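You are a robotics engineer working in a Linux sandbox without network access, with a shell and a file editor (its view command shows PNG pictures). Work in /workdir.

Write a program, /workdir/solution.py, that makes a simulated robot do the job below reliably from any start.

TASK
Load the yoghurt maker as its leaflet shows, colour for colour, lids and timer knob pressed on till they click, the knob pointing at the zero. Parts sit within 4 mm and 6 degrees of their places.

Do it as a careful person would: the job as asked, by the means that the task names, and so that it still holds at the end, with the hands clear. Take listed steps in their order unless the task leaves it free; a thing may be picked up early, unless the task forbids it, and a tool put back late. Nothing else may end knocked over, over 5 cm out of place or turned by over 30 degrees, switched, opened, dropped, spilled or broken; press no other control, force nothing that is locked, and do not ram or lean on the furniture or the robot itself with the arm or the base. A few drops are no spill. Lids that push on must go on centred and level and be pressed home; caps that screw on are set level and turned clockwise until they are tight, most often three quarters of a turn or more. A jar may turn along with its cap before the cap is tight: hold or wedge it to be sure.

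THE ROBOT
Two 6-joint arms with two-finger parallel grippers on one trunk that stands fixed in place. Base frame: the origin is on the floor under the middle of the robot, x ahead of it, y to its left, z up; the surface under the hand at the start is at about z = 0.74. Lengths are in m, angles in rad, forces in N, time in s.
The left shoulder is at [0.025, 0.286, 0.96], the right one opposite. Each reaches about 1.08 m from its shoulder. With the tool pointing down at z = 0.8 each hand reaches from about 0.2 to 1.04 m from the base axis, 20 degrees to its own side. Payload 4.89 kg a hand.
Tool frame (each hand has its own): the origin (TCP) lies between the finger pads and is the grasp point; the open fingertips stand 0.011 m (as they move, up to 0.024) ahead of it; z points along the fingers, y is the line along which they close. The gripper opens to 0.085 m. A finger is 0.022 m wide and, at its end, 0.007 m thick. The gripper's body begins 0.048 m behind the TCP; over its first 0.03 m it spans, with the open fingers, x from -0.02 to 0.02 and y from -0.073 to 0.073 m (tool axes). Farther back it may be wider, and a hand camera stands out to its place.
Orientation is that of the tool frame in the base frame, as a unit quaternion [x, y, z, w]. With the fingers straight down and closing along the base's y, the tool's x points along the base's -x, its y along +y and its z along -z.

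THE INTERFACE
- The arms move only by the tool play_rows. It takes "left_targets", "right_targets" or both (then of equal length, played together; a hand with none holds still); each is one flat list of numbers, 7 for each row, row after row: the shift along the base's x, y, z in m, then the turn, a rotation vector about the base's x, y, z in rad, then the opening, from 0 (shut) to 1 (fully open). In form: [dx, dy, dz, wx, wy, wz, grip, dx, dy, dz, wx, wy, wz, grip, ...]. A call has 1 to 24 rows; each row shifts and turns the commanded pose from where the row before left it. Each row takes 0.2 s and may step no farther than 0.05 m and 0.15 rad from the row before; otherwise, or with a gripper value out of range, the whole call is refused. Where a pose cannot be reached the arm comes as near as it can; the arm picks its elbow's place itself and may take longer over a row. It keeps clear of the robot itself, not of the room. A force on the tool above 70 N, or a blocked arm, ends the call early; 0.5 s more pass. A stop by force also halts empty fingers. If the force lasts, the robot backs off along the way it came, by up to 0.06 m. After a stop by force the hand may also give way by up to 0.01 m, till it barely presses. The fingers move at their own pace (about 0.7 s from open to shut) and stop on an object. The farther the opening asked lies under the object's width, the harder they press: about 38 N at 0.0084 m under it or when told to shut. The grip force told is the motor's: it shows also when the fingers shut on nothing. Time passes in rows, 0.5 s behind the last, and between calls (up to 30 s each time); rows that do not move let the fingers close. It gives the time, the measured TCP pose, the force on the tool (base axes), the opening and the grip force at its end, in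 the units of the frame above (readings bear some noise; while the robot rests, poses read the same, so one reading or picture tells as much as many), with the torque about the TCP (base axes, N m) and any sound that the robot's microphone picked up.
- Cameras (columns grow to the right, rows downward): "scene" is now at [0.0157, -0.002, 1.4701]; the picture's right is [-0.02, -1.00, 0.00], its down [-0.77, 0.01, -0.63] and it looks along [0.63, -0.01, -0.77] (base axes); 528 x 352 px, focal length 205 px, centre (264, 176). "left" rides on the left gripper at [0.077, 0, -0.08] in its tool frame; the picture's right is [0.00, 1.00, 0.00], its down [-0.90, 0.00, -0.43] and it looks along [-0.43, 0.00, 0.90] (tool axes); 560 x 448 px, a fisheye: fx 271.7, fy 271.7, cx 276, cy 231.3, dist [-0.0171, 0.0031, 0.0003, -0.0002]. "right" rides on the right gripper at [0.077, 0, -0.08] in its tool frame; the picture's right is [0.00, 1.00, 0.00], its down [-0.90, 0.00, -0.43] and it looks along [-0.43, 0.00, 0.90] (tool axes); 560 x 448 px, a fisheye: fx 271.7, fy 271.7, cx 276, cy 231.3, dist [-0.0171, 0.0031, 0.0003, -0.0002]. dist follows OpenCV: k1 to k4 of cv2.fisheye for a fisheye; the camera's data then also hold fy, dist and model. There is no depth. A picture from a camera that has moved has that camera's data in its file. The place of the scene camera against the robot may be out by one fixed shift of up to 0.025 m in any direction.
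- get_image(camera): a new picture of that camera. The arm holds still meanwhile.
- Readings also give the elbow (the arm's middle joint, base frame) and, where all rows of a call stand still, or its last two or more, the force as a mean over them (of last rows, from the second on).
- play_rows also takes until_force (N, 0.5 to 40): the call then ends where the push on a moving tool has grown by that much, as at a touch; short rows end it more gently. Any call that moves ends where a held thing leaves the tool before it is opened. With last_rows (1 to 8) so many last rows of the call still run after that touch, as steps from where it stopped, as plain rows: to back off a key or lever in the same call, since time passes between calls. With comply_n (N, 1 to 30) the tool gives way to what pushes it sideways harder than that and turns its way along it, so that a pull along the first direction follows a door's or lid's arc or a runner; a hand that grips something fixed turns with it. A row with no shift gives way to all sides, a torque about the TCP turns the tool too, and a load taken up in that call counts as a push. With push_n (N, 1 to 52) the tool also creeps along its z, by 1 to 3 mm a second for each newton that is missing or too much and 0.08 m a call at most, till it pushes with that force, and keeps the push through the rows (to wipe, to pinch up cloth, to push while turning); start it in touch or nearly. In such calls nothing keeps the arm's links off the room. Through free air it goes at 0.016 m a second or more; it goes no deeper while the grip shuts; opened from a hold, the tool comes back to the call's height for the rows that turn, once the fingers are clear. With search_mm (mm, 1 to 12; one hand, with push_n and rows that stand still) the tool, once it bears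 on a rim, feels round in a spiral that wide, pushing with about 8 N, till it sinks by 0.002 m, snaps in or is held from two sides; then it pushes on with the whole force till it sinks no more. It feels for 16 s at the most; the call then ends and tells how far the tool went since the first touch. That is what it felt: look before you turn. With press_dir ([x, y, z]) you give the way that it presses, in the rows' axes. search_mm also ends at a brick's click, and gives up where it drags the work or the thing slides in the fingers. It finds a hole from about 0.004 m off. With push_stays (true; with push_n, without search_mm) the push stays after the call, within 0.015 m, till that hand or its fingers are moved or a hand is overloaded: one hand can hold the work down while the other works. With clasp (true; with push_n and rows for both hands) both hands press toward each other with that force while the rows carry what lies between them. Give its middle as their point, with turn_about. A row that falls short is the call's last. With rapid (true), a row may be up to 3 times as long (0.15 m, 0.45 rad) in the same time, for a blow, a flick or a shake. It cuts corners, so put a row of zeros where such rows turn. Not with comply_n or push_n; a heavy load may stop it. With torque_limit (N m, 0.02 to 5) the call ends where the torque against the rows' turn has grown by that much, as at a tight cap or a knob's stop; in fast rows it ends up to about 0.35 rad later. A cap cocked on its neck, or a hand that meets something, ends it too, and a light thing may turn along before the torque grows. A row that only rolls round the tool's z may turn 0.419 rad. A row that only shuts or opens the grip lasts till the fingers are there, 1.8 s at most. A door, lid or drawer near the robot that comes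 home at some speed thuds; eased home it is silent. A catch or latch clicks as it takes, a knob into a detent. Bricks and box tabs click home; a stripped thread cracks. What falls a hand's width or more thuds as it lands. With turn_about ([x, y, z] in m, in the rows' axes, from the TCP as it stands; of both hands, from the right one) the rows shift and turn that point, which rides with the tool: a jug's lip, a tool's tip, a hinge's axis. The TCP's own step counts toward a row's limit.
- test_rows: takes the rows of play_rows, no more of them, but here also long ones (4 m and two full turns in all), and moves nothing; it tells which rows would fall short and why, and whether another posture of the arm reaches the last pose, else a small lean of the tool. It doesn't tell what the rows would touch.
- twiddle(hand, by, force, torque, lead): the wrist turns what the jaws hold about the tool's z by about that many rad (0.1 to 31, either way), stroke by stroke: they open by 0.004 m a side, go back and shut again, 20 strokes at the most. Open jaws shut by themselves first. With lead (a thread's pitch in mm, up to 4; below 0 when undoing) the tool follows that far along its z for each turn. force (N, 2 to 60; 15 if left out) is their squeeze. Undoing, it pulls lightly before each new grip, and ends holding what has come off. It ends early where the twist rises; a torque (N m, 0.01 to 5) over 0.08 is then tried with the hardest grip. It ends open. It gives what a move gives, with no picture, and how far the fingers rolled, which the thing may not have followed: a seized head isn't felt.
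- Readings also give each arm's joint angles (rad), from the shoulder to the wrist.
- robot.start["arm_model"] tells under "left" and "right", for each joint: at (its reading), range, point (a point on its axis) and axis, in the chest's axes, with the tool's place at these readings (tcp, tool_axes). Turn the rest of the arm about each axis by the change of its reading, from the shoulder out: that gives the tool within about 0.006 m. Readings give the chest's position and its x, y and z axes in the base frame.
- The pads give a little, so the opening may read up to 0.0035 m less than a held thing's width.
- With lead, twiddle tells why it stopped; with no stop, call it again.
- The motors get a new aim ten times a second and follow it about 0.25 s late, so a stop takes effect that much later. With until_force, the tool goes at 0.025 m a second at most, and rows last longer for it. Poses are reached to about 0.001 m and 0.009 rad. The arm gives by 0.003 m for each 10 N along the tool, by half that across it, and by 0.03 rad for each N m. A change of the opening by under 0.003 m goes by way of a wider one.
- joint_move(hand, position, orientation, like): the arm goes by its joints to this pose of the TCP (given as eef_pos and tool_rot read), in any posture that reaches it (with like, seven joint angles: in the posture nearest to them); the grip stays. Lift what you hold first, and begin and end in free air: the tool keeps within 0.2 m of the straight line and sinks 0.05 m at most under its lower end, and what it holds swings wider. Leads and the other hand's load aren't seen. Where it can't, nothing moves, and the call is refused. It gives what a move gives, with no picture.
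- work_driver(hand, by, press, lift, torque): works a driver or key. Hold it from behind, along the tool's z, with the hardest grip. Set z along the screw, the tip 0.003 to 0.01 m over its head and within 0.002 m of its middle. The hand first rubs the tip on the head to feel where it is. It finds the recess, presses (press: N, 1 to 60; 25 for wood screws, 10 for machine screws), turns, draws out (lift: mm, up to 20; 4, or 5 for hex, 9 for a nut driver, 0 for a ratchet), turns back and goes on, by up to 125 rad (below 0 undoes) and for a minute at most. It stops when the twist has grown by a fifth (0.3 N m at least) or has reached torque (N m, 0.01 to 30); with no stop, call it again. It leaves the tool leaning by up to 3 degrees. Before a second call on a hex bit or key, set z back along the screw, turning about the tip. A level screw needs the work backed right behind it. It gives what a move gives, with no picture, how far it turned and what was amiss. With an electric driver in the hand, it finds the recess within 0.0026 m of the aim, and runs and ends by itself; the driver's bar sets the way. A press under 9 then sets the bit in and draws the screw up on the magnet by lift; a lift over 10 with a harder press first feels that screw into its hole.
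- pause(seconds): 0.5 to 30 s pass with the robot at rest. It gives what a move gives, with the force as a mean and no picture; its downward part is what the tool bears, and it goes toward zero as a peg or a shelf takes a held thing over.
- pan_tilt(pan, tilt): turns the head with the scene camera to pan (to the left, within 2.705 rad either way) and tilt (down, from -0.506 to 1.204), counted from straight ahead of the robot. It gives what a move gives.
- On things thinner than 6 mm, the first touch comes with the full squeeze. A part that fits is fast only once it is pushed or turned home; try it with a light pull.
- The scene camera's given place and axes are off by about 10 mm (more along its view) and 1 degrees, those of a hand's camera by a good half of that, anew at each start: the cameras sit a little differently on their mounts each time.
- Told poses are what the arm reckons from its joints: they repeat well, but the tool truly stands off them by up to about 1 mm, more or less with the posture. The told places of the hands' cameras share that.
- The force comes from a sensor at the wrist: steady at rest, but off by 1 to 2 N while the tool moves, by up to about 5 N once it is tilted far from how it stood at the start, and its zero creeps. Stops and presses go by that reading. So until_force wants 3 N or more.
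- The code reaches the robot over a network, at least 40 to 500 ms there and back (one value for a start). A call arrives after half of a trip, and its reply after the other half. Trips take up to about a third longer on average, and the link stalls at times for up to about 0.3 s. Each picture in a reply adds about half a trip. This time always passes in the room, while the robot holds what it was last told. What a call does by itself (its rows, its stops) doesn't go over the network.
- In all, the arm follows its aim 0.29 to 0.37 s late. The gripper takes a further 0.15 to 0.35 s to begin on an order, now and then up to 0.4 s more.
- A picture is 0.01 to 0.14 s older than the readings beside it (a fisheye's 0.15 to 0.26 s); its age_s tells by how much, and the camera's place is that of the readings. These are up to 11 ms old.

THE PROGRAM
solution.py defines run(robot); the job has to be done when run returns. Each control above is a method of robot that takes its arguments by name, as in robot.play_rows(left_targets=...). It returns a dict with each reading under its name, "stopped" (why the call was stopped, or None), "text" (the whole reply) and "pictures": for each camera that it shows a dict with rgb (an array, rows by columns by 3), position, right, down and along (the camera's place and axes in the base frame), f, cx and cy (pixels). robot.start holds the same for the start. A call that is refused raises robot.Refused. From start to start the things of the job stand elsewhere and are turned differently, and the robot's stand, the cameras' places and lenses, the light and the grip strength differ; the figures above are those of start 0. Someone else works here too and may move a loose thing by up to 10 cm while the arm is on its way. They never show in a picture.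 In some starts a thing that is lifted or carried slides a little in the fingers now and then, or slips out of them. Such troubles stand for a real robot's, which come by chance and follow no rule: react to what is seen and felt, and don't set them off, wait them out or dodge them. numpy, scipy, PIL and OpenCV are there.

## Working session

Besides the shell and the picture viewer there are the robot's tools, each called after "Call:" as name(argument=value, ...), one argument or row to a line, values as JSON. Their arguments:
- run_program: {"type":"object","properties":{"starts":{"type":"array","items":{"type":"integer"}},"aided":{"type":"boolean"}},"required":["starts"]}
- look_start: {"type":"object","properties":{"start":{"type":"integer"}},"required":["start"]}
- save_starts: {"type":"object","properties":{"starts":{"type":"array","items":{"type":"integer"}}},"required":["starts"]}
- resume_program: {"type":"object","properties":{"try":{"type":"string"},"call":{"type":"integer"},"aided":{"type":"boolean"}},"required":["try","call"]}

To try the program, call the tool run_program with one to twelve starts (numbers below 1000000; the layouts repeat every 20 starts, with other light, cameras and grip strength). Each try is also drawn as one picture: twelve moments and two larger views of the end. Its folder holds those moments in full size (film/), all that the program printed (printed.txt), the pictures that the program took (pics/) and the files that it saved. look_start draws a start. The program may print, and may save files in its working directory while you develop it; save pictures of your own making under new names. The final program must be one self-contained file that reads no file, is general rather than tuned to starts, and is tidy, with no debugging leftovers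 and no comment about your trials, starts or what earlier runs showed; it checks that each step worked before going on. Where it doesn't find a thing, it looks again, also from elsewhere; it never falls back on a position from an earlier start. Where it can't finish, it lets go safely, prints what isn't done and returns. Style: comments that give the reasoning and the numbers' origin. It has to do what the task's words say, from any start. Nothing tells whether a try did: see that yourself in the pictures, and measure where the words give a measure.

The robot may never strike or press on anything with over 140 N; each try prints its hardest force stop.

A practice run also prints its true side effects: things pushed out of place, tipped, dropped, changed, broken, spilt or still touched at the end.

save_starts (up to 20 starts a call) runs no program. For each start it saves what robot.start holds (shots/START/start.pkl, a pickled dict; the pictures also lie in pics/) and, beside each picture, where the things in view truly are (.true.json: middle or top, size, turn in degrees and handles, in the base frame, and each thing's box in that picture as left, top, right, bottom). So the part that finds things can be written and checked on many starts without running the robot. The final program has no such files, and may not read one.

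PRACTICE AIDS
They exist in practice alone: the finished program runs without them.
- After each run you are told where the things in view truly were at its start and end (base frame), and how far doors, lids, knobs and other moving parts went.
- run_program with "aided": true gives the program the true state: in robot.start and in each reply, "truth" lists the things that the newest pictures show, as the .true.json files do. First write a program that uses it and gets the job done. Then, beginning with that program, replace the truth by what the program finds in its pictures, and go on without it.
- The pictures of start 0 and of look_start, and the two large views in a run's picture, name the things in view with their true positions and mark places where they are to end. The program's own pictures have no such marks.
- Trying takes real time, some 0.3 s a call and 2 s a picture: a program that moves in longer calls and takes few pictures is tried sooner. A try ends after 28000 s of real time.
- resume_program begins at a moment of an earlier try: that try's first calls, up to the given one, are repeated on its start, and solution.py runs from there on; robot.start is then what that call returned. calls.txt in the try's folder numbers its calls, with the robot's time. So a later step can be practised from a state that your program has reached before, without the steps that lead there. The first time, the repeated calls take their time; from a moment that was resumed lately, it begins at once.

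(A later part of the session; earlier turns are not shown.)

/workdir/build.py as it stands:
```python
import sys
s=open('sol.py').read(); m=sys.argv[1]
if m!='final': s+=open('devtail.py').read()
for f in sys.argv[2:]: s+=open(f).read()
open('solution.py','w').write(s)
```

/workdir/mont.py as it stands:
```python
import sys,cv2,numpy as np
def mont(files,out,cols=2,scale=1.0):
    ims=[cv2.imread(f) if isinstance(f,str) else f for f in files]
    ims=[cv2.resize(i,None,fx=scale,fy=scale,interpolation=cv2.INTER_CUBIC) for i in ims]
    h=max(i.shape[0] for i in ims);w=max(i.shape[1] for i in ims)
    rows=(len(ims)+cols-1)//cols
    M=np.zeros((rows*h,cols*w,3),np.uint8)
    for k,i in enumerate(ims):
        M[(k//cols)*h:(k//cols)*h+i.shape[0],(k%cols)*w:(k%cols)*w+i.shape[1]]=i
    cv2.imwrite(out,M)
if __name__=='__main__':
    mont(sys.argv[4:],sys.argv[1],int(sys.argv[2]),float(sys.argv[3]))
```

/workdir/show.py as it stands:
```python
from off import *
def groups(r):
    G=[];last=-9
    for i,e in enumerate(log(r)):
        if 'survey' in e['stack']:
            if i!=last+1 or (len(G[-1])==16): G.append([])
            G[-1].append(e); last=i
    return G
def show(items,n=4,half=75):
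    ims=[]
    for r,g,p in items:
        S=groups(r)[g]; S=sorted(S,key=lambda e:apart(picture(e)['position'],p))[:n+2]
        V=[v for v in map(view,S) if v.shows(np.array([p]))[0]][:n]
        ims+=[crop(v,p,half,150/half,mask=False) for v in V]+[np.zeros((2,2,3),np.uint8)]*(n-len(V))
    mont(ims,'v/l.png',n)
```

```bash
cd /workdir; sed -n 780,1101p sol.py; cat devtail.py
```

```text
        for view, twin in product(views, solids):
            if str(twin) == str(part):
                view.cover(twin.shell())
        fallen, score = find_fallen(views, part, points, solids)
        if score > 0.2:
            self.fallen.append(fallen)

    def over_table(self, point):
        low, high = self.bounds
        return np.all(np.abs(self.backdrop.local(point)[:2] - (low + high) / 2) < (high - low) / 2 - 0.025)

    def recognise(self, views):
        self.loose, self.fallen = [], []
        rough = best(search(views, MAKER, self.maker.at, 0.12, around(self.maker.yaw, 30, 2), least=0.2))
        self.maker = fit(views, rough, 'xyr', [replace(step, at=rough.point(*step.at)) for step in self.done])[0]
        for kind in (POT, HOOD, LID, KNOB):
            wanted = [step.colour for step in STEPS if step.kind is kind and step not in self.done]
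            found = self.find(views, kind, len(wanted))
            if kind is KNOB:
                found = [replace(knob, yaw=red_bar(nearest_first(views, knob)[0], knob)[0]) for knob in found]
            if kind in (POT, LID) and found:
                face = np.vstack([ring(radius, kind.outline[0, 2], count=12)[:, :3] for radius in (0.005, 0.01, 0.015)])
                tints = [tint(views, thing.at + face, [t for t in self.things() + found if t is not thing]) for thing in found]
                costs = [[np.sum((seen - kind.tints[colour]) ** 2) for colour in wanted] for seen in tints]
                found = [replace(found[i], colour=wanted[j]) for i, j in zip(*linear_sum_assignment(costs))]
            for thing in found:
                if overturned(views, thing, self.things()):
                    self.fallen.append(Fallen(thing, thing.at + kind.height / 2 * UP, -UP))
                else:
                    self.loose.append(thing)

    def find(self, views, kind, count):
        if not count:
            return []
        yaws, cell = (around(0, 90, 3), 0.003) if kind is HOOD else ((0.0,), 0.002)
        taken = self.things()
        roughs = [thing for _, thing in search(views, kind, self.maker.point(0, 0.06, 0), 0.45, yaws, cell, 0.25)
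                  if distances(thing.at[None], taken)[0].min() > 0.01]
        fits = sorted((fit(views, rough, 'xyr' if kind is HOOD else 'xy') for rough in roughs[:count + 6]),
                      key=lambda item: -item[1])
        return [thing for thing, share in fits[:count] if share > 0.46]

    def refind(self, view, thing, span, drops=(0.0,)):
        seen, share = locate(view, thing, span, drops)
        if share < 0.33:
            raise Trouble(f'the {thing} is not where it should be')
        return replace(seen, yaw=red_bar(view, seen)[0]) if thing.kind is KNOB else seen

    def strain(self, arm, pose, lift, gap, things):
        """How awkward the pose is for the arm; infinite if it cannot take it."""
        over = pose.at_height(max(HOVER, pose.at[2] + lift))
        (reach, roll, _), (reach_over, _, _) = arm.posture(pose), arm.posture(over)
        reach = min(reach, reach_over)
        if reach < 0.004 or roll < 0.005:
            return np.inf
        body = arm.body(pose, gap)
        room = (np.maximum(*distances(body, things)) - body[:, 3:]).min(0)
        if room.min() < 0.001 or arm.headroom(pose) < 0:
            return np.inf
        return (4 * np.sum(np.maximum(1 - room / 0.015, 0) ** 2) + 3 * max(1 - reach / 0.025, 0) ** 2
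                + 0.1 * (ROLL - roll) + max(0.75 - roll / 0.3, 0) + 2 * abs(pose.lean) + 0.3 * (arm is not self.active))

    def effort(self, arm, thing, yaw, lean, things, play):
        lift = max(0.045, ENTRY[thing.kind] + CLEAR)
        return self.strain(arm, holding_pose(thing, yaw, lean), lift, thing.kind.width + play, things)

    def direct_plan(self, thing, target, but):
        things, plans = self.things(but), [(np.inf,)]
        turn = target.yaw - thing.yaw
        for arm in self.arms:
            for lean in LEANS[:5] if thing.kind is HOOD else (0.0,):
                yaws = thing.yaw + np.array([0, np.pi]) if thing.kind is HOOD else YAWS
                ends = yaws + turn if thing.kind in (KNOB, HOOD) else yaws
                take = np.array([self.effort(arm, thing, yaw, lean, things, ROOMY) for yaw in yaws])
                put = np.array([self.effort(arm, target, yaw, lean, things, TIGHT)
                                + 8 * apart(target.at - 0.077 * spin(yaw)[:, 0], self.maker.at) for yaw in ends])
                i, j = ((take + put).argmin(),) * 2 if thing.kind in (KNOB, HOOD) else (take.argmin(), put.argmin())
                plans.append((take[i] + put[j], arm, yaws[i], ends[j], lean))
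        return min(plans, key=lambda plan: plan[0])

    def best_grasp(self, thing, things):
        yaws = thing.yaw + np.array([0, np.pi]) if thing.kind is HOOD else YAWS
        return min(((self.effort(arm, thing, yaw, lean, things, ROOMY), arm, yaw, lean)
                    for arm in self.arms for lean in LEANS for yaw in yaws), key=lambda grasp: grasp[0])

    def free_spots(self, thing, others):
        (left, front), (right, back) = self.bounds[0] + 0.07, self.bounds[1] - 0.07
        spots = [replace(thing, at=self.backdrop.point(x, y, 0))
                 for x in np.arange(left, right, 0.02) for y in np.arange(front, back, 0.02)]
        shells = np.vstack([other.shell() for other in others])
        rooms = [min(distances(spot.shell(), others)[0].min(), distances(shells, [spot])[0].min()) for spot in spots]
        costs = [apart(spot.at, thing.at) + 10 * max(0.035 - room, 0) for spot, room in zip(spots, rooms)]
        return [spots[i] for i in np.argsort(costs) if rooms[i] > 0.012]

    def shift(self, thing, suits):
        things = self.things(thing)
        cost, arm, yaw, lean = self.best_grasp(thing, things)
        turns = (0.0,) if thing.kind is HOOD else np.radians(np.arange(-60, 61, 10))
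        for spot in self.free_spots(thing, things) if cost < np.inf else ():
            cost, turn = min((self.effort(arm, spot, yaw + turn, lean, things, TIGHT) + abs(turn), turn)
                             for turn in turns)
            spot = replace(spot, yaw=spot.yaw + turn)
            if cost < np.inf and suits(spot):
                self.pick(arm, thing, yaw, lean)
                return self.set_down(arm, spot, yaw + turn)
        raise Trouble(f'the {thing} cannot be shifted')

    def bring_near(self, thing, target):
        if np.isinf(self.best_grasp(thing, self.things(thing))[0]):
            for other in sorted(self.loose, key=lambda other: apart(other.at, thing.at))[1:]:
                rest = self.things(thing, other)
                if self.best_grasp(thing, rest)[0] < np.inf:
                    self.shift(other, lambda spot: self.handy(spot) and self.best_grasp(thing, [*rest, spot])[0] < 6)
                    break
        return self.shift(thing, lambda spot: self.handy(spot) and self.direct_plan(spot, target, thing)[0] < np.inf)

    def handy(self, thing):
        return min(apart(thing.at, arm.base) for arm in self.arms) < 0.86

    def pick(self, arm, thing, yaw, lean):
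        self.use(arm)
        arm.grip(thing.kind.width + ROOMY)
        pose = holding_pose(thing, yaw, lean)
        arm.travel(pose.at_height(max(HOVER, pose.at[2] + 0.06)), self.things())
        seen = self.refind(arm.look(), thing, 0.012)
        if thing.kind is HOOD:
            yaw += wrap(seen.yaw - thing.yaw)
        pose = holding_pose(seen, yaw, lean)
        arm.move(pose.at_height(arm.pose.at[2]))
        arm.move(pose, stride=0.01, until_force=6)
        seen = self.refind(arm.look(), seen, 0.006)
        if apart(holding_pose(seen, yaw, lean).at, pose.at) > 0.001:
            arm.move(holding_pose(seen, yaw, lean))
        across = pose.axes[:, 1]
        self.close_on(arm, replace(seen, at=seen.at + across * ((arm.pose.at - seen.at) @ across)), thing.kind.width, 0.003)
        self.loose.remove(thing)
        self.origin = seen, yaw
        arm.move(arm.pose.raised(0.015), stride=0.01)

    def close_on(self, arm, thing, width, doubt):
        arm.grip(width - 0.012)
        if abs(arm.reading('finger_gap') - width + 0.001) > doubt:
            raise Trouble(f'the fingers did not close on the {thing}')
        arm.hold(thing)

    def check_load(self, arm, view):
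        held = arm.carried()
        seen = self.refind(view, held, 0.007, (0, 0.004, 0.008, 0.012))
        if held.kind in (POT, HOOD) and apart(seen.at, held.at) < 0.008:
            sight = seen.at + held.kind.height * UP - view.at
            seen = replace(seen, at=seen.at + sight * ((held.at - seen.at)[:2] @ sight[:2]) / (sight[:2] @ sight[:2]))
        arm.hold(seen)
        if held.kind is not HOOD:
            view.cover(seen.shell())

    def check_maker(self, view):
        roughs = [rough for _, rough in search([view], MAKER, self.maker.at, 0.016, around(self.maker.yaw, 4, 1), least=0.1)]
        maker, share = max((fit([view], rough, 'xyr', self.things()[2:]) for rough in [self.maker, *roughs[:1]]),
                           key=lambda item: item[1])
        if share < 0.35:
            raise Trouble('the maker is not where it was')
        self.maker = maker

    def release(self, arm, play=TIGHT):
        thing = arm.carried()
        arm.grip(arm.reading('finger_gap') + play)
        arm.load = self.origin = None
        arm.move(arm.pose.at_height(max(HOVER, arm.pose.at[2] + 0.05)), stride=0.02)
        return thing

    def set_down(self, arm, spot, yaw):
        pose = arm.delivering(spot, yaw, arm.pose.lean)
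        arm.travel(pose.raised(CLEAR), self.things(), self.over_table)
        arm.follow([pose.raised(-0.006)], stride=0.003, until_force=4)
        thing = self.release(arm)
        self.loose.append(replace(thing, at=np.array([*thing.at[:2], TABLE])))
        return self.loose[-1]

    def insert(self, arm, step, yaw, lean):
        kind, target = step.kind, self.place_of(step)
        pose = arm.delivering(target, yaw, lean)
        arm.travel(pose.at_height(max(0.87, pose.at[2] + ENTRY[kind] + CLEAR)), self.things(), self.over_table)
        view = arm.look()
        self.check_load(arm, view)
        self.check_maker(view)
        target = self.place_of(step)
        if kind in (KNOB, HOOD):
            error = wrap(target.yaw - arm.load.yaw - yaw)
            yaw += error if kind is KNOB else wrap(2 * error) / 2
        pose = arm.delivering(target, yaw, lean)
        arm.move(pose.at_height(arm.pose.at[2]))
        arm.clicked = False
        arm.follow([pose.raised(min(ENTRY[kind], 0.022) + 0.004)], stride=0.01, until_force=6)
        arm.follow([pose.raised(-0.005)], stride=0.003, until_force=5)
        if kind in (POT, HOOD) and arm.pose.at[2] - pose.at[2] > 0.004:
            arm.play([np.zeros(6)] * 2, push_n=10, search_mm=6, press_dir=[0, 0, -1])
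        for force in (10, 18) if kind in (LID, KNOB) else ():
            if not arm.clicked:
                arm.play([np.zeros(6)] * 5, push_n=force)
        if arm.pose.at[2] - pose.at[2] > 0.015 or (kind in (LID, KNOB) and not arm.clicked):
            raise Trouble(f'the {step} did not go home')
        self.release(arm)
        if kind in (POT, HOOD):
            self.refind(arm.look(), target, 0.004)
        self.done.append(step)

    def fallen_grasps(self, fallen):
        kind, axis = fallen.part.kind, fallen.axis
        for yaw in YAWS:
            ahead, across, _ = spin(yaw).T
            askew, tilt = abs(axis @ across), np.arctan2(axis @ ahead, axis[2])
            if askew < (0.05 if kind is HOOD else 0.3):
                width, cost = kind.width, 8 * askew
                turns = [(tilt - np.sign(tilt) * np.pi / 2, 0 if kind is HOOD else 25)] * (kind is not LID)
                turns += [(tilt, 0), (tilt - np.sign(tilt) * 2 * np.pi, 0)] * (kind is not HOOD)
            elif askew > 0.98 and kind is POT:
                width, cost, turns = kind.height, 0, [(0, 22)]
            else:
                continue
            for lean, depth in product(np.radians(np.arange(-70, 46, 5)), (0.01, 0.003, -0.002, -0.005)):
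                z = Pose(fallen.middle, yaw, lean).axes[:, 2]
                tips = fallen.middle + depth * z
                tips[2] = max(tips[2], TABLE + 0.003 + 0.011 * abs(np.sin(lean)))
                ends = [(cost + extra - 100 * depth + 8 * abs(lean + turn - end) + 2 * abs(end), end)
                        for turn, extra in turns for end in np.radians(np.arange(-70, 56, 5))
                        if abs(lean + turn - end) < kind.slack]
                if ends:
                    yield Pose(tips - fingertip(width) * z, yaw, lean), width, ends

    def plan_rescue(self, fallen):
        things, kind, bulk = self.things(fallen), fallen.part.kind, fallen.bulk()
        plans = []
        for (take, width, ends), arm in product(self.fallen_grasps(fallen), self.arms):
            strain = self.strain(arm, take, 0.1, width + ROOMY, things)
            plans += [(cost + strain, arm, take, width, lean) for cost, lean in ends if strain < np.inf]
        spots, tried = self.free_spots(replace(bulk, yaw=self.maker.yaw), things)[:60:4], set()
        for _, arm, take, width, lean in sorted(plans, key=lambda plan: plan[0]):
            if (arm, lean) in tried:
                continue
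            tried.add((arm, lean))
            offset = (take.at - fallen.middle) @ take.axes
            height = 0.09 if kind is HOOD else bulk.kind.height / 2 - 0.004
            yaws = take.yaw + self.maker.yaw - bulk.yaw + np.array([0, np.pi]) if kind is HOOD else YAWS[::3]
            puts = [Pose(spot.at + height * UP + Pose(spot.at, yaw, lean).axes @ offset, yaw, lean)
                    for spot in spots for yaw in yaws]
            puts = [put.raised(np.clip(0.001 - arm.headroom(put), 0, 0.025)) for put in puts]
            strains = [self.strain(arm, put, 0.1, width + ROOMY, things) + 5 * apart(put.at, take.at) for put in puts]
            if min(strains, default=np.inf) < np.inf:
                return arm, take, width, puts[np.argmin(strains)]
        raise Trouble(f'the fingers cannot get at the fallen {fallen.part}')

    def rescue(self, fallen):
        arm, take, width, put = self.plan_rescue(fallen)
        things, bulk = self.things(fallen), fallen.bulk()
        self.use(arm)
        arm.grip(width + ROOMY)
        arm.travel(take.at_height(max(HOVER, take.at[2] + 0.06)), self.things())
        arm.move(take, stride=0.01, until_force=6)
        self.close_on(arm, bulk, width, 0.006)
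        self.fallen.remove(fallen)
        arm.travel(put.raised(CLEAR), things, self.over_table)
        arm.follow([put.raised(-min(0.025, arm.headroom(put)))], stride=0.003, until_force=4)
        self.release(arm, ROOMY)

    def do(self, step):
        target = self.place_of(step)
        options = [thing for thing in self.loose if (thing.kind, thing.colour) == (step.kind, step.colour)]
        if not options:
            raise Trouble(f'no {step} is in sight')
        if step.kind is HOOD:
            target = replace(target, yaw=options[0].yaw + wrap(2 * (target.yaw - options[0].yaw)) / 2)
        plan, thing = min(((self.direct_plan(t, target, t), t) for t in options),
                          key=lambda option: (option[0][0], apart(option[1].at, target.at)))
        if np.isinf(plan[0]):
            thing = self.bring_near(thing, target)
            plan = self.direct_plan(thing, target, thing)
            if np.isinf(plan[0]):
                raise Trouble(f'no hand can bring the {thing} to its place')
        _, arm, yaw, end, lean = plan
        self.pick(arm, thing, yaw, lean)
        self.insert(arm, step, end, lean)

    def let_go(self):
        arm = self.active
        if arm.load and arm.reading('finger_gap') > arm.gap + 0.005:
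            if self.origin:
                origin, self.origin = self.origin, None
                self.set_down(arm, *origin)
            else:
                arm.follow([arm.pose.at_height(TABLE + 0.02)], stride=0.005, until_force=4)
        arm.load = self.origin = None
        arm.grip(arm.reading('finger_gap') + TIGHT)
        arm.follow([arm.pose.at_height(max(HOVER, arm.pose.at[2]))], stride=0.02)

    def recover(self):
        self.let_go()
        self.survey()
        for _ in range(3):
            if self.fallen:
                self.rescue(self.fallen[0])
                self.survey()

    def work(self):
        self.begin()
        self.survey()
        for step in STEPS:
            for attempt in range(5):
                try:
                    if attempt:
                        self.recover()
                    self.do(step)
                    break
                except Trouble as trouble:
                    print(f'{step}: {trouble}')
            else:
                break
        self.let_go()
        self.use(None)


def run(robot):
    Job(robot).work()


# ======================= development wrapper =======================
import pickle, traceback, time as _time, sys as _sys
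KINDS={'yoghurt pot':POT,'pot lid':LID,'timer knob':KNOB,'clear hood':HOOD,'yoghurt maker':MAKER}
def true_things(truth):
    out=[]
    for t in (truth['things'] if isinstance(truth,dict) else truth or []):
        for n,k in KINDS.items():
            if t['name'].endswith(n) and 'centre' in t:
                yaw=np.radians(t['yaw'])+(np.pi if k is KNOB else 0); c=np.array(t['centre'],float)
                at=c-[0,0,t['size'][2]/2]
                if k is MAKER: at=np.array([*(c+spin(yaw)@[0,0.027,0])[:2],TABLE])
                th=Thing(k,at,yaw,t['name'].split()[0] if k in(POT,LID) else ''); object.__setattr__(th,'tilt',t.get('tilt',0)); out.append(th)
    return out
def plain(t): return t and (t.kind.name,t.at.tolist(),float(t.yaw),t.colour)
LEAFLET=False
class Spy:
    Refused=Exception
    def __init__(s,robot): s.r=robot; s.start=robot.start; s.n=0; s.log=[]; s.truth=true_things(robot.start.get('truth')); s.known={}; s.job=None; s.Refused=robot.Refused; s.calls=[]
    def __getattr__(s,name):
        def call(**kw):
            r=getattr(s.r,name)(**kw); s.n+=1
            f=_sys._getframe(1); stack=[]
            while f: stack.append(f.f_code.co_name); f=f.f_back
            stack=[x for x in stack if x not in('call','send','play','follow','move','look','work','run','<module>','<listcomp>')][:3]
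            if name=='get_image':
                s.truth=true_things(r.get('truth')); arm=s.job.active
                if 'survey' in stack: s.calls+=[f'   # odd {t} {t.at.round(3)} tilt {t.tilt}' for t in s.truth if t.tilt>4 or (t.at[2]>0.743 and not any(x.kind is t.kind and np.linalg.norm(s.job.place_of(x).at-t.at)<0.004 for x in s.job.done))]
                s.log.append(dict(n=s.n,cam=kw['camera'],stack=stack,truth=r.get('truth'),mount=arm and arm.mount,cast=arm and arm.cast.copy(),pose=arm and (arm.pose.at,arm.pose.yaw,arm.pose.lean),gap=arm and arm.reading('finger_gap'),
                    load=plain(arm and arm.carried()),maker=plain(s.job.maker),done=[STEPS.index(x) for x in s.job.done],loose=[plain(t) for t in s.job.loose]))
            elif name=='test_rows':
                if 'every row' not in r['text']: s.calls.append('   # TEST FAIL '+'/'.join(stack)+' '+r['text'][:200]); print('test:',r['text'][:110])
            elif name=='play_rows':
                h='left' if 'left_targets' in kw else 'right'
                heard=[l for l in r['text'].split('\n') if 'heard' in l]
                s.calls.append(f"{s.n} t={r['time']:.0f} {h[0]} {'/'.join(stack)} rows={len(kw[h+'_targets'])//7} {[(k,v) for k,v in kw.items() if 'targets' not in k]} pos={r[h+'_eef_pos']} F={r[h+'_wrist_force']} gap={r[h+'_finger_gap']} {r[h+'_grasp_force']} q={np.round(r[h+'_joint angles'],1)[[0,3,4,5,6]]} {r['stopped'] or ''} {heard or ''}")
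            return r
        return call
def near(spy,thing):
    c=[t for t in spy.truth if t.kind is thing.kind]
    return min(c,key=lambda t:np.linalg.norm(t.at-thing.at)) if c else None
def diff(a,b): return f'{np.round((a.at-b.at)*1000,1)}'+(f' {np.degrees(wrap(2*(a.yaw-b.yaw))/2 if a.kind is HOOD else wrap(a.yaw-b.yaw)):.1f}deg' if a.kind in(HOOD,KNOB,MAKER) else '')
class Dev(Job):
    def note(s,*a): s.robot.calls.append('   # '+' '.join(map(str,a)))
    def look_from(s,*a):
        v=super().look_from(*a); v.truth=s.robot.truth; return v
    def begin(s):
        super().begin()
        if LEAFLET:
            a=s.active; p=Pose(s.maker.point(0,0.1,0.24),s.maker.yaw+np.pi/2,0.55)
            while a.posture(p)[0]<0.02: p=replace(p,at=p.at+0.01*(a.base-p.at)*[1,1,0])
            a.travel(p,s.things()); a.look()
    def recover(s):
        s.note('RECOVER'); super().recover()
        if s.missing(): raise RuntimeError('missing')
    def rescue(s,f):
        s.note('RESCUE',f.part); pr=s.plan_rescue
        def plan(f):
            a,take,w,put=r=pr(f); print(' rescue',f.part,a.side,w,round(np.degrees(take.lean)),round(np.degrees(put.lean))); return r
        s.plan_rescue=plan
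        try: super().rescue(f)
        finally: del s.plan_rescue
    def check_load(s,arm,view):
        super().check_load(arm,view); e=arm.carried(); t=near(s.robot,e)
        if t and np.linalg.norm(t.at-e.at)>0.003: s.note('VISION FAIL load',diff(e,t))
    def do(s,step):
        s.note('=====',STEPS.index(step),step); return super().do(step)
    def recognise(s,views):
        super().recognise(views); T=[]
        for v in views:
            for t in v.truth:
                if t.kind is not MAKER and not any(o.kind is t.kind and apart(o.at,t.at)<0.01 for o in T): T.append(t)
        s.note('survey',len(views),'views; loose',len(s.loose),'done',len(s.done))
        for l in s.loose if T else ():
            t=min([t for t in T if t.kind is l.kind],key=lambda t:apart(t.at,l.at),default=None)
            if t is None or t.colour!=l.colour or np.linalg.norm(t.at-l.at)>0.005: s.note('FAIL recognise',l,l.at.round(3),t,t and diff(l,t))
    def refind(s,view,thing,span,drops=(0.0,)):
        t=near(s.robot,thing); e=None
        try: e=super().refind(view,thing,span,drops); return e
        finally:
            s.note('refind',thing,'prior-true',t and diff(thing,t),'est-true',e and t and diff(e,t),'tilt',t and t.tilt,'share %.2f'%LAST[0])
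            if t and len(drops)>1 and (np.linalg.norm(t.at-thing.at)>0.003 or t.tilt>2): print('slid',len(s.done),thing,diff(t,thing),t.tilt)
            if t and ((e and (apart(e.at,t.at)>(0.008 if len(drops)>1 else 0.003))) or (not e and np.linalg.norm(t.at-thing.at)<span)): s.note('VISION FAIL')
    def check_maker(s,view):
        m=s.maker; t=near(s.robot,m); super().check_maker(view)
        s.note('maker change',diff(s.maker,m),'est-true',t and diff(s.maker,t))
_ff=find_fallen
def find_fallen(views,part,*a):
    f,sc=_ff(views,part,*a); T=[t for v in views for t in v.truth if t.kind is part.kind]
    mid=lambda t:t.at+(0.09 if t.kind is HOOD else t.kind.height/2)*UP
    t=min(T,key=lambda t:np.linalg.norm(mid(t)-f.middle),default=None)
    print('fallen',part,'%.2f'%sc,f.middle.round(3),f.axis.round(2),t and (((f.middle-mid(t))*1000).round(),t.tilt)); return f,sc
LAST=[0]; _locate=locate
def locate(*a):
    r=_locate(*a); LAST[0]=r[1]; return r
def run(robot):
    spy=Spy(robot); job=spy.job=Dev(spy); t0=_time.time()
    if 'setup' in globals(): setup(job)
    try: job.work()
    except Exception: print(traceback.format_exc()[-300:])
    print('done',len(job.done),'calls',spy.n,'pics',len(spy.log),'fails',sum('FAIL' in c for c in spy.calls),'wall',round(_time.time()-t0),'cpu',round(_time.process_time()))
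    pickle.dump(spy.log,open('log.pkl','wb')); open('trace.txt','w').write('\n'.join(spy.calls))
```

Call:
resume_program(
  try="024_start35",
  call=595,
  aided=true,
)

```text
start 35: the program ran to its end; ended at 1299 s after 187 calls; force stops 0; side effects: none; picture: runs/025_start35/film.png
truly, at the start (base frame, m): pink yoghurt pot middle [0.382, 0.257, 0.773], turned 89.0 degrees; brown yoghurt pot middle [0.382, 0.12, 0.773], turned 46.0 degrees; white yoghurt pot middle [0.43, 0.18, 0.773], turned 0.0 degrees; pink yoghurt pot middle [0.497, 0.233, 0.773], turned 59.0 degrees; brown yoghurt pot middle [0.293, 0.176, 0.773], turned 127.0 degrees; white yoghurt pot middle [0.468, 0.341, 0.773], turned 41.0 degrees; clear hood middle [0.72, 0.192, 0.79], turned 134.0 degrees; red pot lid middle [0.79, 0.002, 0.747], turned 64.0 degrees; brown pot lid middle [0.781, -0.163, 0.747], turned -48.0 degrees; blue pot lid middle [0.631, -0.17, 0.747], turned 65.0 degrees; red pot lid middle [0.693, -0.237, 0.747], turned -170.0 degrees; brown pot lid middle [0.722, -0.068, 0.747], turned 149.0 degrees; blue pot lid middle [0.828, -0.094, 0.747], turned -114.0 degrees; timer knob middle [0.887, 0.013, 0.749], turned -8.0 degrees; yoghurt maker middle [0.565, 0.042, 0.761], turned -45.0 degrees; yoghurt maker leaflet middle [0.81, 0.403, 0.873], turned -46.0 degrees
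truly, at the end (base frame, m): pink yoghurt pot middle [0.48, 0.202, 0.773], turned 169.0 degrees; brown yoghurt pot middle [0.611, 0.086, 0.793], turned -10.0 degrees; white yoghurt pot middle [0.424, 0.179, 0.773], turned -1.0 degrees; pink yoghurt pot middle [0.559, 0.138, 0.793], turned 89.0 degrees; brown yoghurt pot middle [0.586, 0.351, 0.773], turned 26.0 degrees; white yoghurt pot middle [0.468, 0.341, 0.773], turned 41.0 degrees; clear hood middle [0.585, 0.061, 0.81], turned 135.0 degrees; red pot lid middle [0.559, 0.138, 0.823], turned -167.0 degrees; brown pot lid middle [0.611, 0.086, 0.823], turned -63.0 degrees; blue pot lid middle [0.631, -0.17, 0.747], turned 65.0 degrees; red pot lid middle [0.652, -0.101, 0.747], turned -127.0 degrees; brown pot lid middle [0.749, -0.029, 0.747], turned 173.0 degrees; blue pot lid middle [0.828, -0.094, 0.747], turned -114.0 degrees; timer knob middle [0.542, -0.059, 0.78], turned -45.0 degrees
truly, parts that move: pizza box lid flap turns from 90 (shut) to 0 (open) degrees: 0 at the start, 0 to 0 on the way, 0 at the end; pizza box left lid wing turns from 90 (shut) to 0 (open) degrees: 0 at the start, 0 to 0 on the way, 0 at the end; pizza box right lid wing turns from 90 (shut) to 0 (open) degrees: 0 at the start, 0 to 0 on the way, 0 at the end; pizza box lid turns from 90 (shut) to 0 (open) degrees: 0 at the start, 0 to 0 on the way, 0 at the end
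fallen hood 0.35 [0.621 0.144 0.858] [ 0.75 -0.61  0.26] (array([ 4., 10., -2.]), 16)
hood: no hood is in sight
fallen hood 0.35 [0.621 0.146 0.862] [ 0.72 -0.69  0.01] (array([ 4., 12.,  2.]), 16)
 rescue hood left 0.016 0 0
done 6 calls 187 pics 44 fails 0 wall 174 cpu 35
```

```bash
cd /workdir; sed -i 's/if score > 0.2:/if score > 0.26:/' sol.py; python3 mkresume.py 24.39:-4 '(12,)'; python3 build.py log resume.py; grep -n "" runs/024_start39/printed.txt | tail -20; grep -n "" runs/024_start37/printed.txt | tail -20
```

```text
024_start39 636
14:red lid: dropped
15:dropped brown lid at [-0.     0.036  0.108]
16:brown lid: dropped
17:fallen brown lid 0.41 [ 0.754 -0.084  0.788] [-0.05 -0.09  1.  ] (array([-0., -0., -1.]), 0)
18: rescue brown lid right 0.052 0 -5
19:dropped knob at [0.185 0.068 0.023]
20:knob: dropped
21:fallen knob 0.38 [ 0.631 -0.091  0.773] [-0.67 -0.54  0.52] (array([-265.,   40.,   17.]), 84)
22: rescue knob right 0.032 20 -40
23:knob: the right hand was stopped: stopped in row 11 (right hand): the force on the tool changed by as much as was asked; the commanded pose now lies on the row's line, as far along as the tool got
24:fallen knob 0.39 [ 0.687 -0.148  0.773] [-0.6  -0.61  0.52] (array([-209.,  -17.,   17.]), 84)
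25: rescue knob right 0.032 20 -40
26:knob: the fingers did not close on the knob
27:fallen knob 0.38 [ 0.685 -0.145  0.774] [-0.63 -0.6   0.49] (array([-211.,  -14.,   18.]), 84)
28: rescue knob right 0.032 20 -40
29:knob: the fingers did not close on the knob
30:fallen knob 0.39 [ 0.631 -0.092  0.773] [-0.67 -0.53  0.52] (array([-265.,   39.,   17.]), 84)
31: rescue knob right 0.032 20 -40
32:knob: the fingers did not close on the knob
33:done 4 calls 903 pics 207 fails 0 wall 966 cpu 189
12: rescue red lid right 0.052 0 15
13:dropped brown lid at [0.    0.036 0.108]
14:brown lid: dropped
15:fallen brown lid 0.69 [ 0.696 -0.073  0.782] [0.15 0.27 0.95] (array([ 0.,  0., -1.]), 45)
16: rescue brown lid right 0.052 0 15
17:dropped knob at [0.182 0.096 0.022]
18:knob: dropped
19:dropped hood at [0.    0.035 0.064]
20:hood: dropped
21:fallen hood 0.53 [ 0.617 -0.206  0.766] [-0.71 -0.67  0.22] (array([ -59., -233.,  -94.]), 20)
22: rescue hood right 0.016 0 10
23:hood: the fingers did not close on the hood
24:fallen hood 0.53 [ 0.458 -0.047  0.766] [-0.67 -0.7   0.25] (array([-218.,  -74.,  -94.]), 20)
25: rescue hood right 0.016 0 15
26:hood: the fingers did not close on the hood
27:fallen hood 0.51 [ 0.618 -0.207  0.764] [-0.72 -0.68  0.14] (array([ -58., -234.,  -96.]), 20)
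28:hood: the fingers cannot get at the fallen hood
29:fallen hood 0.53 [ 0.459 -0.048  0.765] [-0.71 -0.68  0.17] (array([-217.,  -75.,  -95.]), 20)
30:hood: the fingers cannot get at the fallen hood
31:done 5 calls 956 pics 220 fails 0 wall 1068 cpu 185
```

Call:
resume_program(
  try="024_start39",
  call=636,
  aided=true,
)

```text
start 39: the program ran to its end; ended at 1596 s after 191 calls; force stops 0; side effects: none; picture: runs/026_start39/film.png
truly, at the start (base frame, m): pink yoghurt pot middle [0.424, 0.054, 0.773], turned 142.0 degrees; brown yoghurt pot middle [0.533, 0.04, 0.773], turned 103.0 degrees; white yoghurt pot middle [0.509, 0.15, 0.773], turned 154.0 degrees; pink yoghurt pot middle [0.559, 0.219, 0.773], turned 82.0 degrees; brown yoghurt pot middle [0.64, 0.273, 0.773], turned -61.0 degrees; white yoghurt pot middle [0.616, 0.146, 0.773], turned 150.0 degrees; clear hood middle [0.807, 0.104, 0.79], turned 137.0 degrees; red pot lid middle [0.869, -0.124, 0.747], turned 151.0 degrees; brown pot lid middle [0.945, -0.267, 0.747], turned 84.0 degrees; blue pot lid middle [0.756, -0.268, 0.747], turned 2.0 degrees; red pot lid middle [0.844, -0.32, 0.747], turned -76.0 degrees; brown pot lid middle [0.824, -0.203, 0.747], turned 129.0 degrees; blue pot lid middle [1.013, -0.094, 0.747], turned -127.0 degrees; timer knob middle [0.961, -0.036, 0.749], turned -105.0 degrees; yoghurt maker middle [0.671, -0.064, 0.761], turned -45.0 degrees; pizza box lid flap middle [0.996, -0.337, 0.741], turned to 0.0 degrees (shut 90.0, open 0.0)
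truly, at the end (base frame, m): pink yoghurt pot middle [0.962, -0.191, 0.773], turned 122.0 degrees; brown yoghurt pot middle [0.716, -0.021, 0.793], turned 90.0 degrees; white yoghurt pot middle [0.509, 0.15, 0.773], turned 154.0 degrees; pink yoghurt pot middle [0.665, 0.031, 0.793], turned -171.0 degrees; brown yoghurt pot middle [0.64, 0.273, 0.773], turned -61.0 degrees; white yoghurt pot middle [0.619, 0.15, 0.773], turned 151.0 degrees; clear hood middle [0.807, 0.104, 0.79], turned 137.0 degrees; red pot lid middle [0.665, 0.031, 0.823], turned -103.0 degrees; brown pot lid middle [0.945, -0.267, 0.747], turned 84.0 degrees; blue pot lid middle [0.756, -0.268, 0.747], turned 2.0 degrees; red pot lid middle [0.777, -0.176, 0.747], turned -13.0 degrees; brown pot lid middle [0.716, -0.021, 0.823], turned 58.0 degrees; blue pot lid middle [1.013, -0.094, 0.747], turned -127.0 degrees; timer knob middle [0.648, -0.165, 0.78], turned -45.0 degrees
truly, parts that move: pizza box lid flap turns from 90 (shut) to 0 (open) degrees: 0 at the start, 0 to 0 on the way, 0 at the end; pizza box left lid wing turns from 90 (shut) to 0 (open) degrees: 0 at the start, 0 to 0 on the way, 0 at the end; pizza box lid turns from 90 (shut) to 0 (open) degrees: 0 at the start, 0 to 0 on the way, 0 at the end; pizza box right lid wing turns from 90 (shut) to 0 (open) degrees: 0 at the start, 0 to 0 on the way, 0 at the end
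fallen knob 0.35 [ 0.896 -0.131  0.756] [ 0.58 -0.8   0.12] (array([ 0., -0., -0.]), 84)
knob: no knob is in sight
fallen knob 0.35 [ 0.896 -0.131  0.755] [ 0.58 -0.81  0.09] (array([-0.,  0., -1.]), 84)
 rescue knob right 0.032 5 -70
done 5 calls 191 pics 43 fails 0 wall 190 cpu 41
```

```bash
cd /workdir; ls runs | tail -5; grep -n "score > 0" sol.py; wc -l sol.py; cat ev8.py; cat show.py; cat off.py | head -40; cat knobt.py
```

```text
024_start36
024_start37
024_start39
025_start35
026_start39
784:        if score > 0.26:
1101 sol.py
from show import *
ims=[]
runs=[f'{int(d.split("/")[-1][:3])}.{d.split("start")[-1]}' for d in sorted(glob.glob('runs/01[3-6]*')+glob.glob('runs/023*'))]
for r in runs:
    L=log(r)
    for i,e in enumerate(L):
        if e['stack'][0]=='insert' and e['load'] and e['load'][0]=='knob':
            v=view(e); held=unplain(e['load']); t=nearest(v,KNOB,held.at); seen,sh=locate(v,held,0.007,(0,0.004,0.008,0.012)); y,st=red_bar(v,seen)
            m=nearest(v,MAKER,held.at); end=[nearest(view(x),KNOB,held.at) for x in L[i+1:]]; end=[x for x in end if x]
            print(r,e['cam'],'prior %.1f est %.1f'%(np.degrees(wrap(held.yaw-t.yaw)),np.degrees(wrap(y-t.yaw))),'str %.2f sh %.2f'%(st,sh),((seen.at-t.at)*1000).round(1),'tilt',t.tilt,'end',end and round(np.degrees(wrap(end[-1].yaw-np.pi-m.yaw))))
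            ims.append(crop(v,seen.at+0.018*UP,60,1.6))
mont(ims,'v/l.png',6)
from off import *
def groups(r):
    G=[];last=-9
    for i,e in enumerate(log(r)):
        if 'survey' in e['stack']:
            if i!=last+1 or (len(G[-1])==16): G.append([])
            G[-1].append(e); last=i
    return G
def show(items,n=4,half=75):
    ims=[]
    for r,g,p in items:
        S=groups(r)[g]; S=sorted(S,key=lambda e:apart(picture(e)['position'],p))[:n+2]
        V=[v for v in map(view,S) if v.shows(np.array([p]))[0]][:n]
        ims+=[crop(v,p,half,150/half,mask=False) for v in V]+[np.zeros((2,2,3),np.uint8)]*(n-len(V))
    mont(ims,'v/l.png',n)
import json,glob,pickle,os,sys
_src=open('/workdir/sol.py').read(); exec(_src)
_t=open('/workdir/devtail.py').read(); exec(_t[:_t.index('class Spy')])
exec(_t[_t.index('def diff'):_t.index('class Dev')])
from mont import mont
KN={k.name:k for k in (POT,LID,KNOB,HOOD,MAKER)}
def unplain(p): return p and Thing(KN[p[0]],np.array(p[1]),p[2],p[3])
def rundir(r): a,b=str(r).split('.'); return f'/workdir/runs/{int(a):03d}_start{b}'
def log(r,recal=False):
    L=pickle.load(open(rundir(r)+'/log.pkl','rb'))
    F=sorted([f for f in glob.glob(rundir(r)+'/pics/*.png') if not os.path.basename(f).startswith('000')],key=lambda f:int(os.path.basename(f).split('_')[0])); assert len(F)==len(L),(len(F),len(L))
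    for e,f in zip(L,F): e['file']=f[:-4]; e['run']=r
    # calibration pictures get the mount found later
    for side in('left','right'):
        ms=[e['mount'] for e in L if e['cam']==side and e['mount'] is not None and np.any(e['mount'])]
        for e in L:
            if e['cam']==side and ms: e['mount']=ms[-1]
    if recal:
        mk=unplain([e for e in L if 'survey' in e['stack']][0]['maker'])
        for side in('left','right'):
            V=[view(dict(e,mount=np.zeros(6))) for e in L if e['cam']==side and 'begin' in e['stack']]
            m,_=calibrate(V,mk)
            for e in L:
                if e['cam']==side: e['mount']=m
    return L
def picture(e):
    f=e['file']; d=json.load(open(f+'.json')); d['rgb']=cv2.imread(f+'.png')[...,::-1].copy(); return d
class FakeArm(Arm):
    def __init__(s,e): s.e=e; s.side=e['cam']; s.mount=e['mount']; s.cast=e.get('cast',np.zeros(2)); s.robot=s; s.load=None
    def get_image(s,camera): return {'pictures':{camera:picture(s.e)}}
    pose=property(lambda s:Pose(*s.e['pose']))
    def reading(s,n): return s.e['gap']
def view(e):
    v=FakeArm(e).look(); v.raw=picture(e)['rgb']; v.truth=true_things(e['truth']); v.e=e; return v
def nearest(v,kind,at):
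    c=[t for t in v.truth if t.kind is kind]; return min(c,key=lambda t:np.linalg.norm(t.at-at)) if c else None
def crop(v,centre,half,scale,curves=(),mask=True):
    u0,v0=(v.project(np.array(centre))-half).astype(int)
    M=np.array([[scale,0,-(u0-0.5)*scale-0.5],[0,scale,-(v0-0.5)*scale-0.5]],float)
    n=int(2*half*scale); im=cv2.warpAffine(v.raw[...,::-1].copy(),M,(n,n),flags=cv2.INTER_CUBIC)

def setup(job):
    def work():
        job.begin(); job.survey()
        off=np.radians({0:8,1:20,2:50}[SEQ[round(job.maker.at[1],2)>0.03 and 2 or round(job.maker.at[1],2)>-0.04 and 1 or 0]])
        step=replace(STEPS[12],yaw=STEPS[12].yaw+off); STEPS[12]=step; print('offset',np.degrees(off))
        try: job.do(step)
        except Trouble as e: print(e); job.let_go(); return
        arm=job.active; target=job.place_of(step); target=replace(target,yaw=target.yaw-off)
        for k in range(2):
            v=arm.look(); seen=job.refind(v,target,0.004); err=wrap(target.yaw-seen.yaw); print('err',np.degrees(err).round(1),[(np.degrees(t.yaw-np.pi).round(),t.at) for t in v.truth if t.kind is KNOB] if hasattr(v,'truth') else [(np.degrees(t.yaw-np.pi).round(),t.at) for t in job.robot.truth if t.kind is KNOB])
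            if k: break
            p=holding_pose(seen,arm.pose.yaw); arm.move(p,stride=0.01,until_force=6); job.close_on(arm,seen,KNOB.width,0.003)
            print(arm.follow([replace(p,yaw=p.yaw+err*t) for t in (0.25,0.5,0.75,1)],torque_limit=0.3),arm.reading('wrist_torque'),arm.reply['text'][-150:]); job.release(arm)
        job.use(None)
    job.work=work
SEQ=[0,1,2]
```

```bash
cd /workdir; tail -40 runs/026_start39/trace.txt | cut -c1-260; ls runs/026_start39/pics | tail -5
```

```text
134 t=1482 r grip/release/rescue rows=1 [] pos=[0.8437, -0.2815, 0.7833] F=[1.9, -1.2, -1.7] gap=0.0459 0.0 q=[-0.3  0.6  1.   0.6  0.6]  
135 t=1484 r release/rescue/rescue rows=7 [] pos=[0.8439, -0.2814, 0.8896] F=[1.2, -1.3, -1.5] gap=0.0459 0.1 q=[-0.3  0.6  0.8  0.6  0.5]  
136 t=1485 r grip/survey/recover rows=1 [] pos=[0.8437, -0.2813, 0.8896] F=[1.6, -1.6, -2.2] gap=0.0851 0.2 q=[-0.3  0.6  0.8  0.6  0.5]  
138 t=1490 r travel/look_from/look_from rows=18 [] pos=[0.7599, -0.1703, 0.9708] F=[0.1, 0.3, -0.5] gap=0.0851 0.0 q=[0.2 1.2 1.8 1.6 0.9]  
141 t=1494 r travel/look_from/look_from rows=12 [] pos=[0.879, -0.3047, 0.9703] F=[-0.6, 0.2, -0.9] gap=0.0851 0.1 q=[-0.   0.8  1.6  1.6  0.8]  
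144 t=1497 r travel/look_from/look_from rows=9 [] pos=[0.8968, -0.1937, 0.9704] F=[-1.0, -0.2, -1.1] gap=0.0851 0.1 q=[0.1 0.4 1.5 1.6 0.9]  
147 t=1501 r travel/look_from/look_from rows=11 [] pos=[0.8425, -0.0505, 0.9706] F=[-1.1, -0.2, -1.2] gap=0.0851 0.0 q=[0.3 0.5 1.5 1.6 1.1]  
149 t=1502 l grip/survey/recover rows=1 [] pos=[0.3816, 0.5013, 1.1014] F=[1.3, -0.2, -1.0] gap=0.0851 0.0 q=[-0.7  2.   1.6  1.6 -0.7]  
151 t=1508 r travel/use/look_from rows=24 [] pos=[0.5203, -0.364, 1.0603] F=[-0.6, 0.0, 0.0] gap=0.0851 0.1 q=[-0.2  1.9  1.8  1.6  0.1]  
152 t=1512 r travel/use/look_from rows=12 [] pos=[0.3809, -0.4994, 1.0999] F=[-0.3, -0.7, -0.8] gap=0.0851 0.0 q=[-0.7  2.   1.6  1.6 -0.7]  
154 t=1518 l travel/look_from/look_from rows=24 [] pos=[0.5797, 0.1055, 1.0119] F=[1.5, -0.3, -0.8] gap=0.0851 0.1 q=[ 0.3  1.6  1.9  1.6 -0.2]  
155 t=1521 l travel/look_from/look_from rows=13 [] pos=[0.6736, -0.0828, 0.969] F=[1.7, 0.2, -1.4] gap=0.0851 0.1 q=[ 0.5  0.9  1.7  1.6 -0.3]  
158 t=1525 l travel/look_from/look_from rows=12 [] pos=[0.5407, 0.0343, 0.9701] F=[1.6, -0.5, -1.0] gap=0.0851 0.0 q=[ 0.5  1.6  2.   1.6 -0.3]  
161 t=1529 l travel/look_from/look_from rows=12 [] pos=[0.6755, 0.1408, 0.9706] F=[1.9, -0.2, -0.6] gap=0.0851 0.0 q=[ 0.2  1.4  1.9  1.6 -0.6]  
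164 t=1533 l travel/look_from/look_from rows=12 [] pos=[0.8024, 0.0134, 0.9695] F=[1.6, -0.3, -1.0] gap=0.0851 0.0 q=[ 0.3  0.6  1.6  1.6 -0.5]  
   # survey 8 views; loose 10 done 4
   # ===== 12 knob
167 t=1544 l travel/use/pick rows=24 [] pos=[0.5087, 0.3512, 1.0615] F=[1.6, 0.3, -1.2] gap=0.0851 0.0 q=[-0.1  1.9  1.8  1.6 -0.4]  
168 t=1547 l travel/use/pick rows=12 [] pos=[0.3807, 0.4981, 1.1013] F=[1.5, -0.8, -1.9] gap=0.0851 0.1 q=[-0.7  2.   1.6  1.6 -0.6]  
169 t=1548 r grip/pick/do rows=1 [] pos=[0.381, -0.4993, 1.0999] F=[-0.1, -0.2, 0.0] gap=0.0459 0.1 q=[-0.7  2.   1.6  1.6 -0.7]  
171 t=1554 r travel/pick/do rows=24 [] pos=[0.7655, -0.3153, 0.9276] F=[-0.8, 0.7, 0.2] gap=0.0459 0.1 q=[-0.   1.4  2.   1.6 -0.2]  
172 t=1557 r travel/pick/do rows=7 [] pos=[0.8491, -0.2747, 0.8894] F=[-0.5, -0.3, -0.3] gap=0.0459 0.1 q=[ 0.   1.   1.9  1.6 -0.2]  
   # refind knob prior-true [-0.2  0.3  0. ] -1.7deg est-true [0.4 0.  0. ] -0.8deg tilt 0 share 0.79
174 t=1558 r pick/do/do rows=2 [] pos=[0.849, -0.2772, 0.8894] F=[-0.5, 0.4, 0.4] gap=0.0459 0.0 q=[ 0.   1.   1.9  1.6 -0.2]  
175 t=1564 r pick/do/do rows=14 [('until_force', 6)] pos=[0.8494, -0.2773, 0.7675] F=[-0.5, 0.7, -0.6] gap=0.0459 0.0 q=[ 0.   1.1  2.1  1.6 -0.2]  
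   # refind knob prior-true [0.4 0.  0. ] -0.8deg est-true [0.4 0.3 0. ] -0.6deg tilt 0 share 0.55
177 t=1566 r grip/close_on/pick rows=1 [] pos=[0.8494, -0.2773, 0.7676] F=[-0.5, 0.4, -0.6] gap=0.0319 28.9 q=[ 0.   1.1  2.1  1.6 -0.2]  
178 t=1568 r pick/do/do rows=3 [] pos=[0.8495, -0.2777, 0.7828] F=[-0.5, -0.3, -0.5] gap=0.0319 28.7 q=[ 0.   1.1  2.1  1.6 -0.2]  
180 t=1574 r travel/insert/do rows=22 [] pos=[0.6495, -0.1649, 0.8706] F=[-0.5, 0.2, -0.8] gap=0.0319 28.5 q=[0.2 1.7 2.2 1.6 2.2]  
   # refind knob prior-true [0.5 0.  0. ] -0.5deg est-true [1.8 0.8 1.6] -0.8deg tilt 1 share 0.61
   # maker change [ 0.5 -0.7  0. ] -0.0deg est-true [ 1.  -0.4  0. ] -0.1deg
182 t=1576 r insert/do/do rows=2 [] pos=[0.6486, -0.1658, 0.8707] F=[-0.5, -0.7, -0.8] gap=0.0319 28.9 q=[0.2 1.7 2.2 1.6 2.2]  
183 t=1579 r insert/do/do rows=7 [('until_force', 6)] pos=[0.6485, -0.1665, 0.8123] F=[-0.6, -0.1, -0.1] gap=0.0319 29.4 q=[0.2 1.7 2.3 1.6 2.2]  
184 t=1581 r insert/do/do rows=9 [('until_force', 5)] pos=[0.6487, -0.1655, 0.7982] F=[-0.6, 3.7, -1.4] gap=0.0319 28.8 q=[0.2 1.7 2.3 1.6 2.2] stopped in row 8 (right hand): the force on the tool changed by as much as was asked; the commanded pose now lies on
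185 t=1583 r grip/release/insert rows=1 [] pos=[0.6487, -0.1655, 0.7981] F=[0.1, -0.5, -0.3] gap=0.04 0.0 q=[0.2 1.7 2.3 1.6 2.2]  
186 t=1585 r release/insert/do rows=6 [] pos=[0.6487, -0.167, 0.8906] F=[-0.8, 0.0, -1.0] gap=0.04 0.0 q=[0.2 1.7 2.1 1.6 2.2]  
187 t=1587 r grip/let_go/_run_code rows=1 [] pos=[0.6487, -0.1668, 0.8906] F=[-1.2, 0.1, -1.4] gap=0.0479 0.1 q=[0.2 1.7 2.1 1.6 2.2]  
188 t=1588 r let_go/_run_code/_run_module_as_main rows=2 [] pos=[0.6488, -0.1668, 0.8906] F=[-1.1, 0.1, -1.5] gap=0.0479 0.1 q=[0.2 1.7 2.1 1.6 2.2]  
190 t=1594 r travel/use/_run_code rows=24 [] pos=[0.3909, -0.4867, 1.0906] F=[-0.1, 0.0, -0.4] gap=0.0479 0.1 q=[-0.6  2.   1.6  1.6 -0.5]  
191 t=1596 r travel/use/_run_code rows=3 [] pos=[0.3797, -0.5002, 1.0993] F=[-0.6, 0.5, -0.5] gap=0.0479 0.1 q=[-0.7  2.   1.6  1.6 -0.7]  
872_right.png
875_right.json
875_right.png
881_right.json
881_right.png
```

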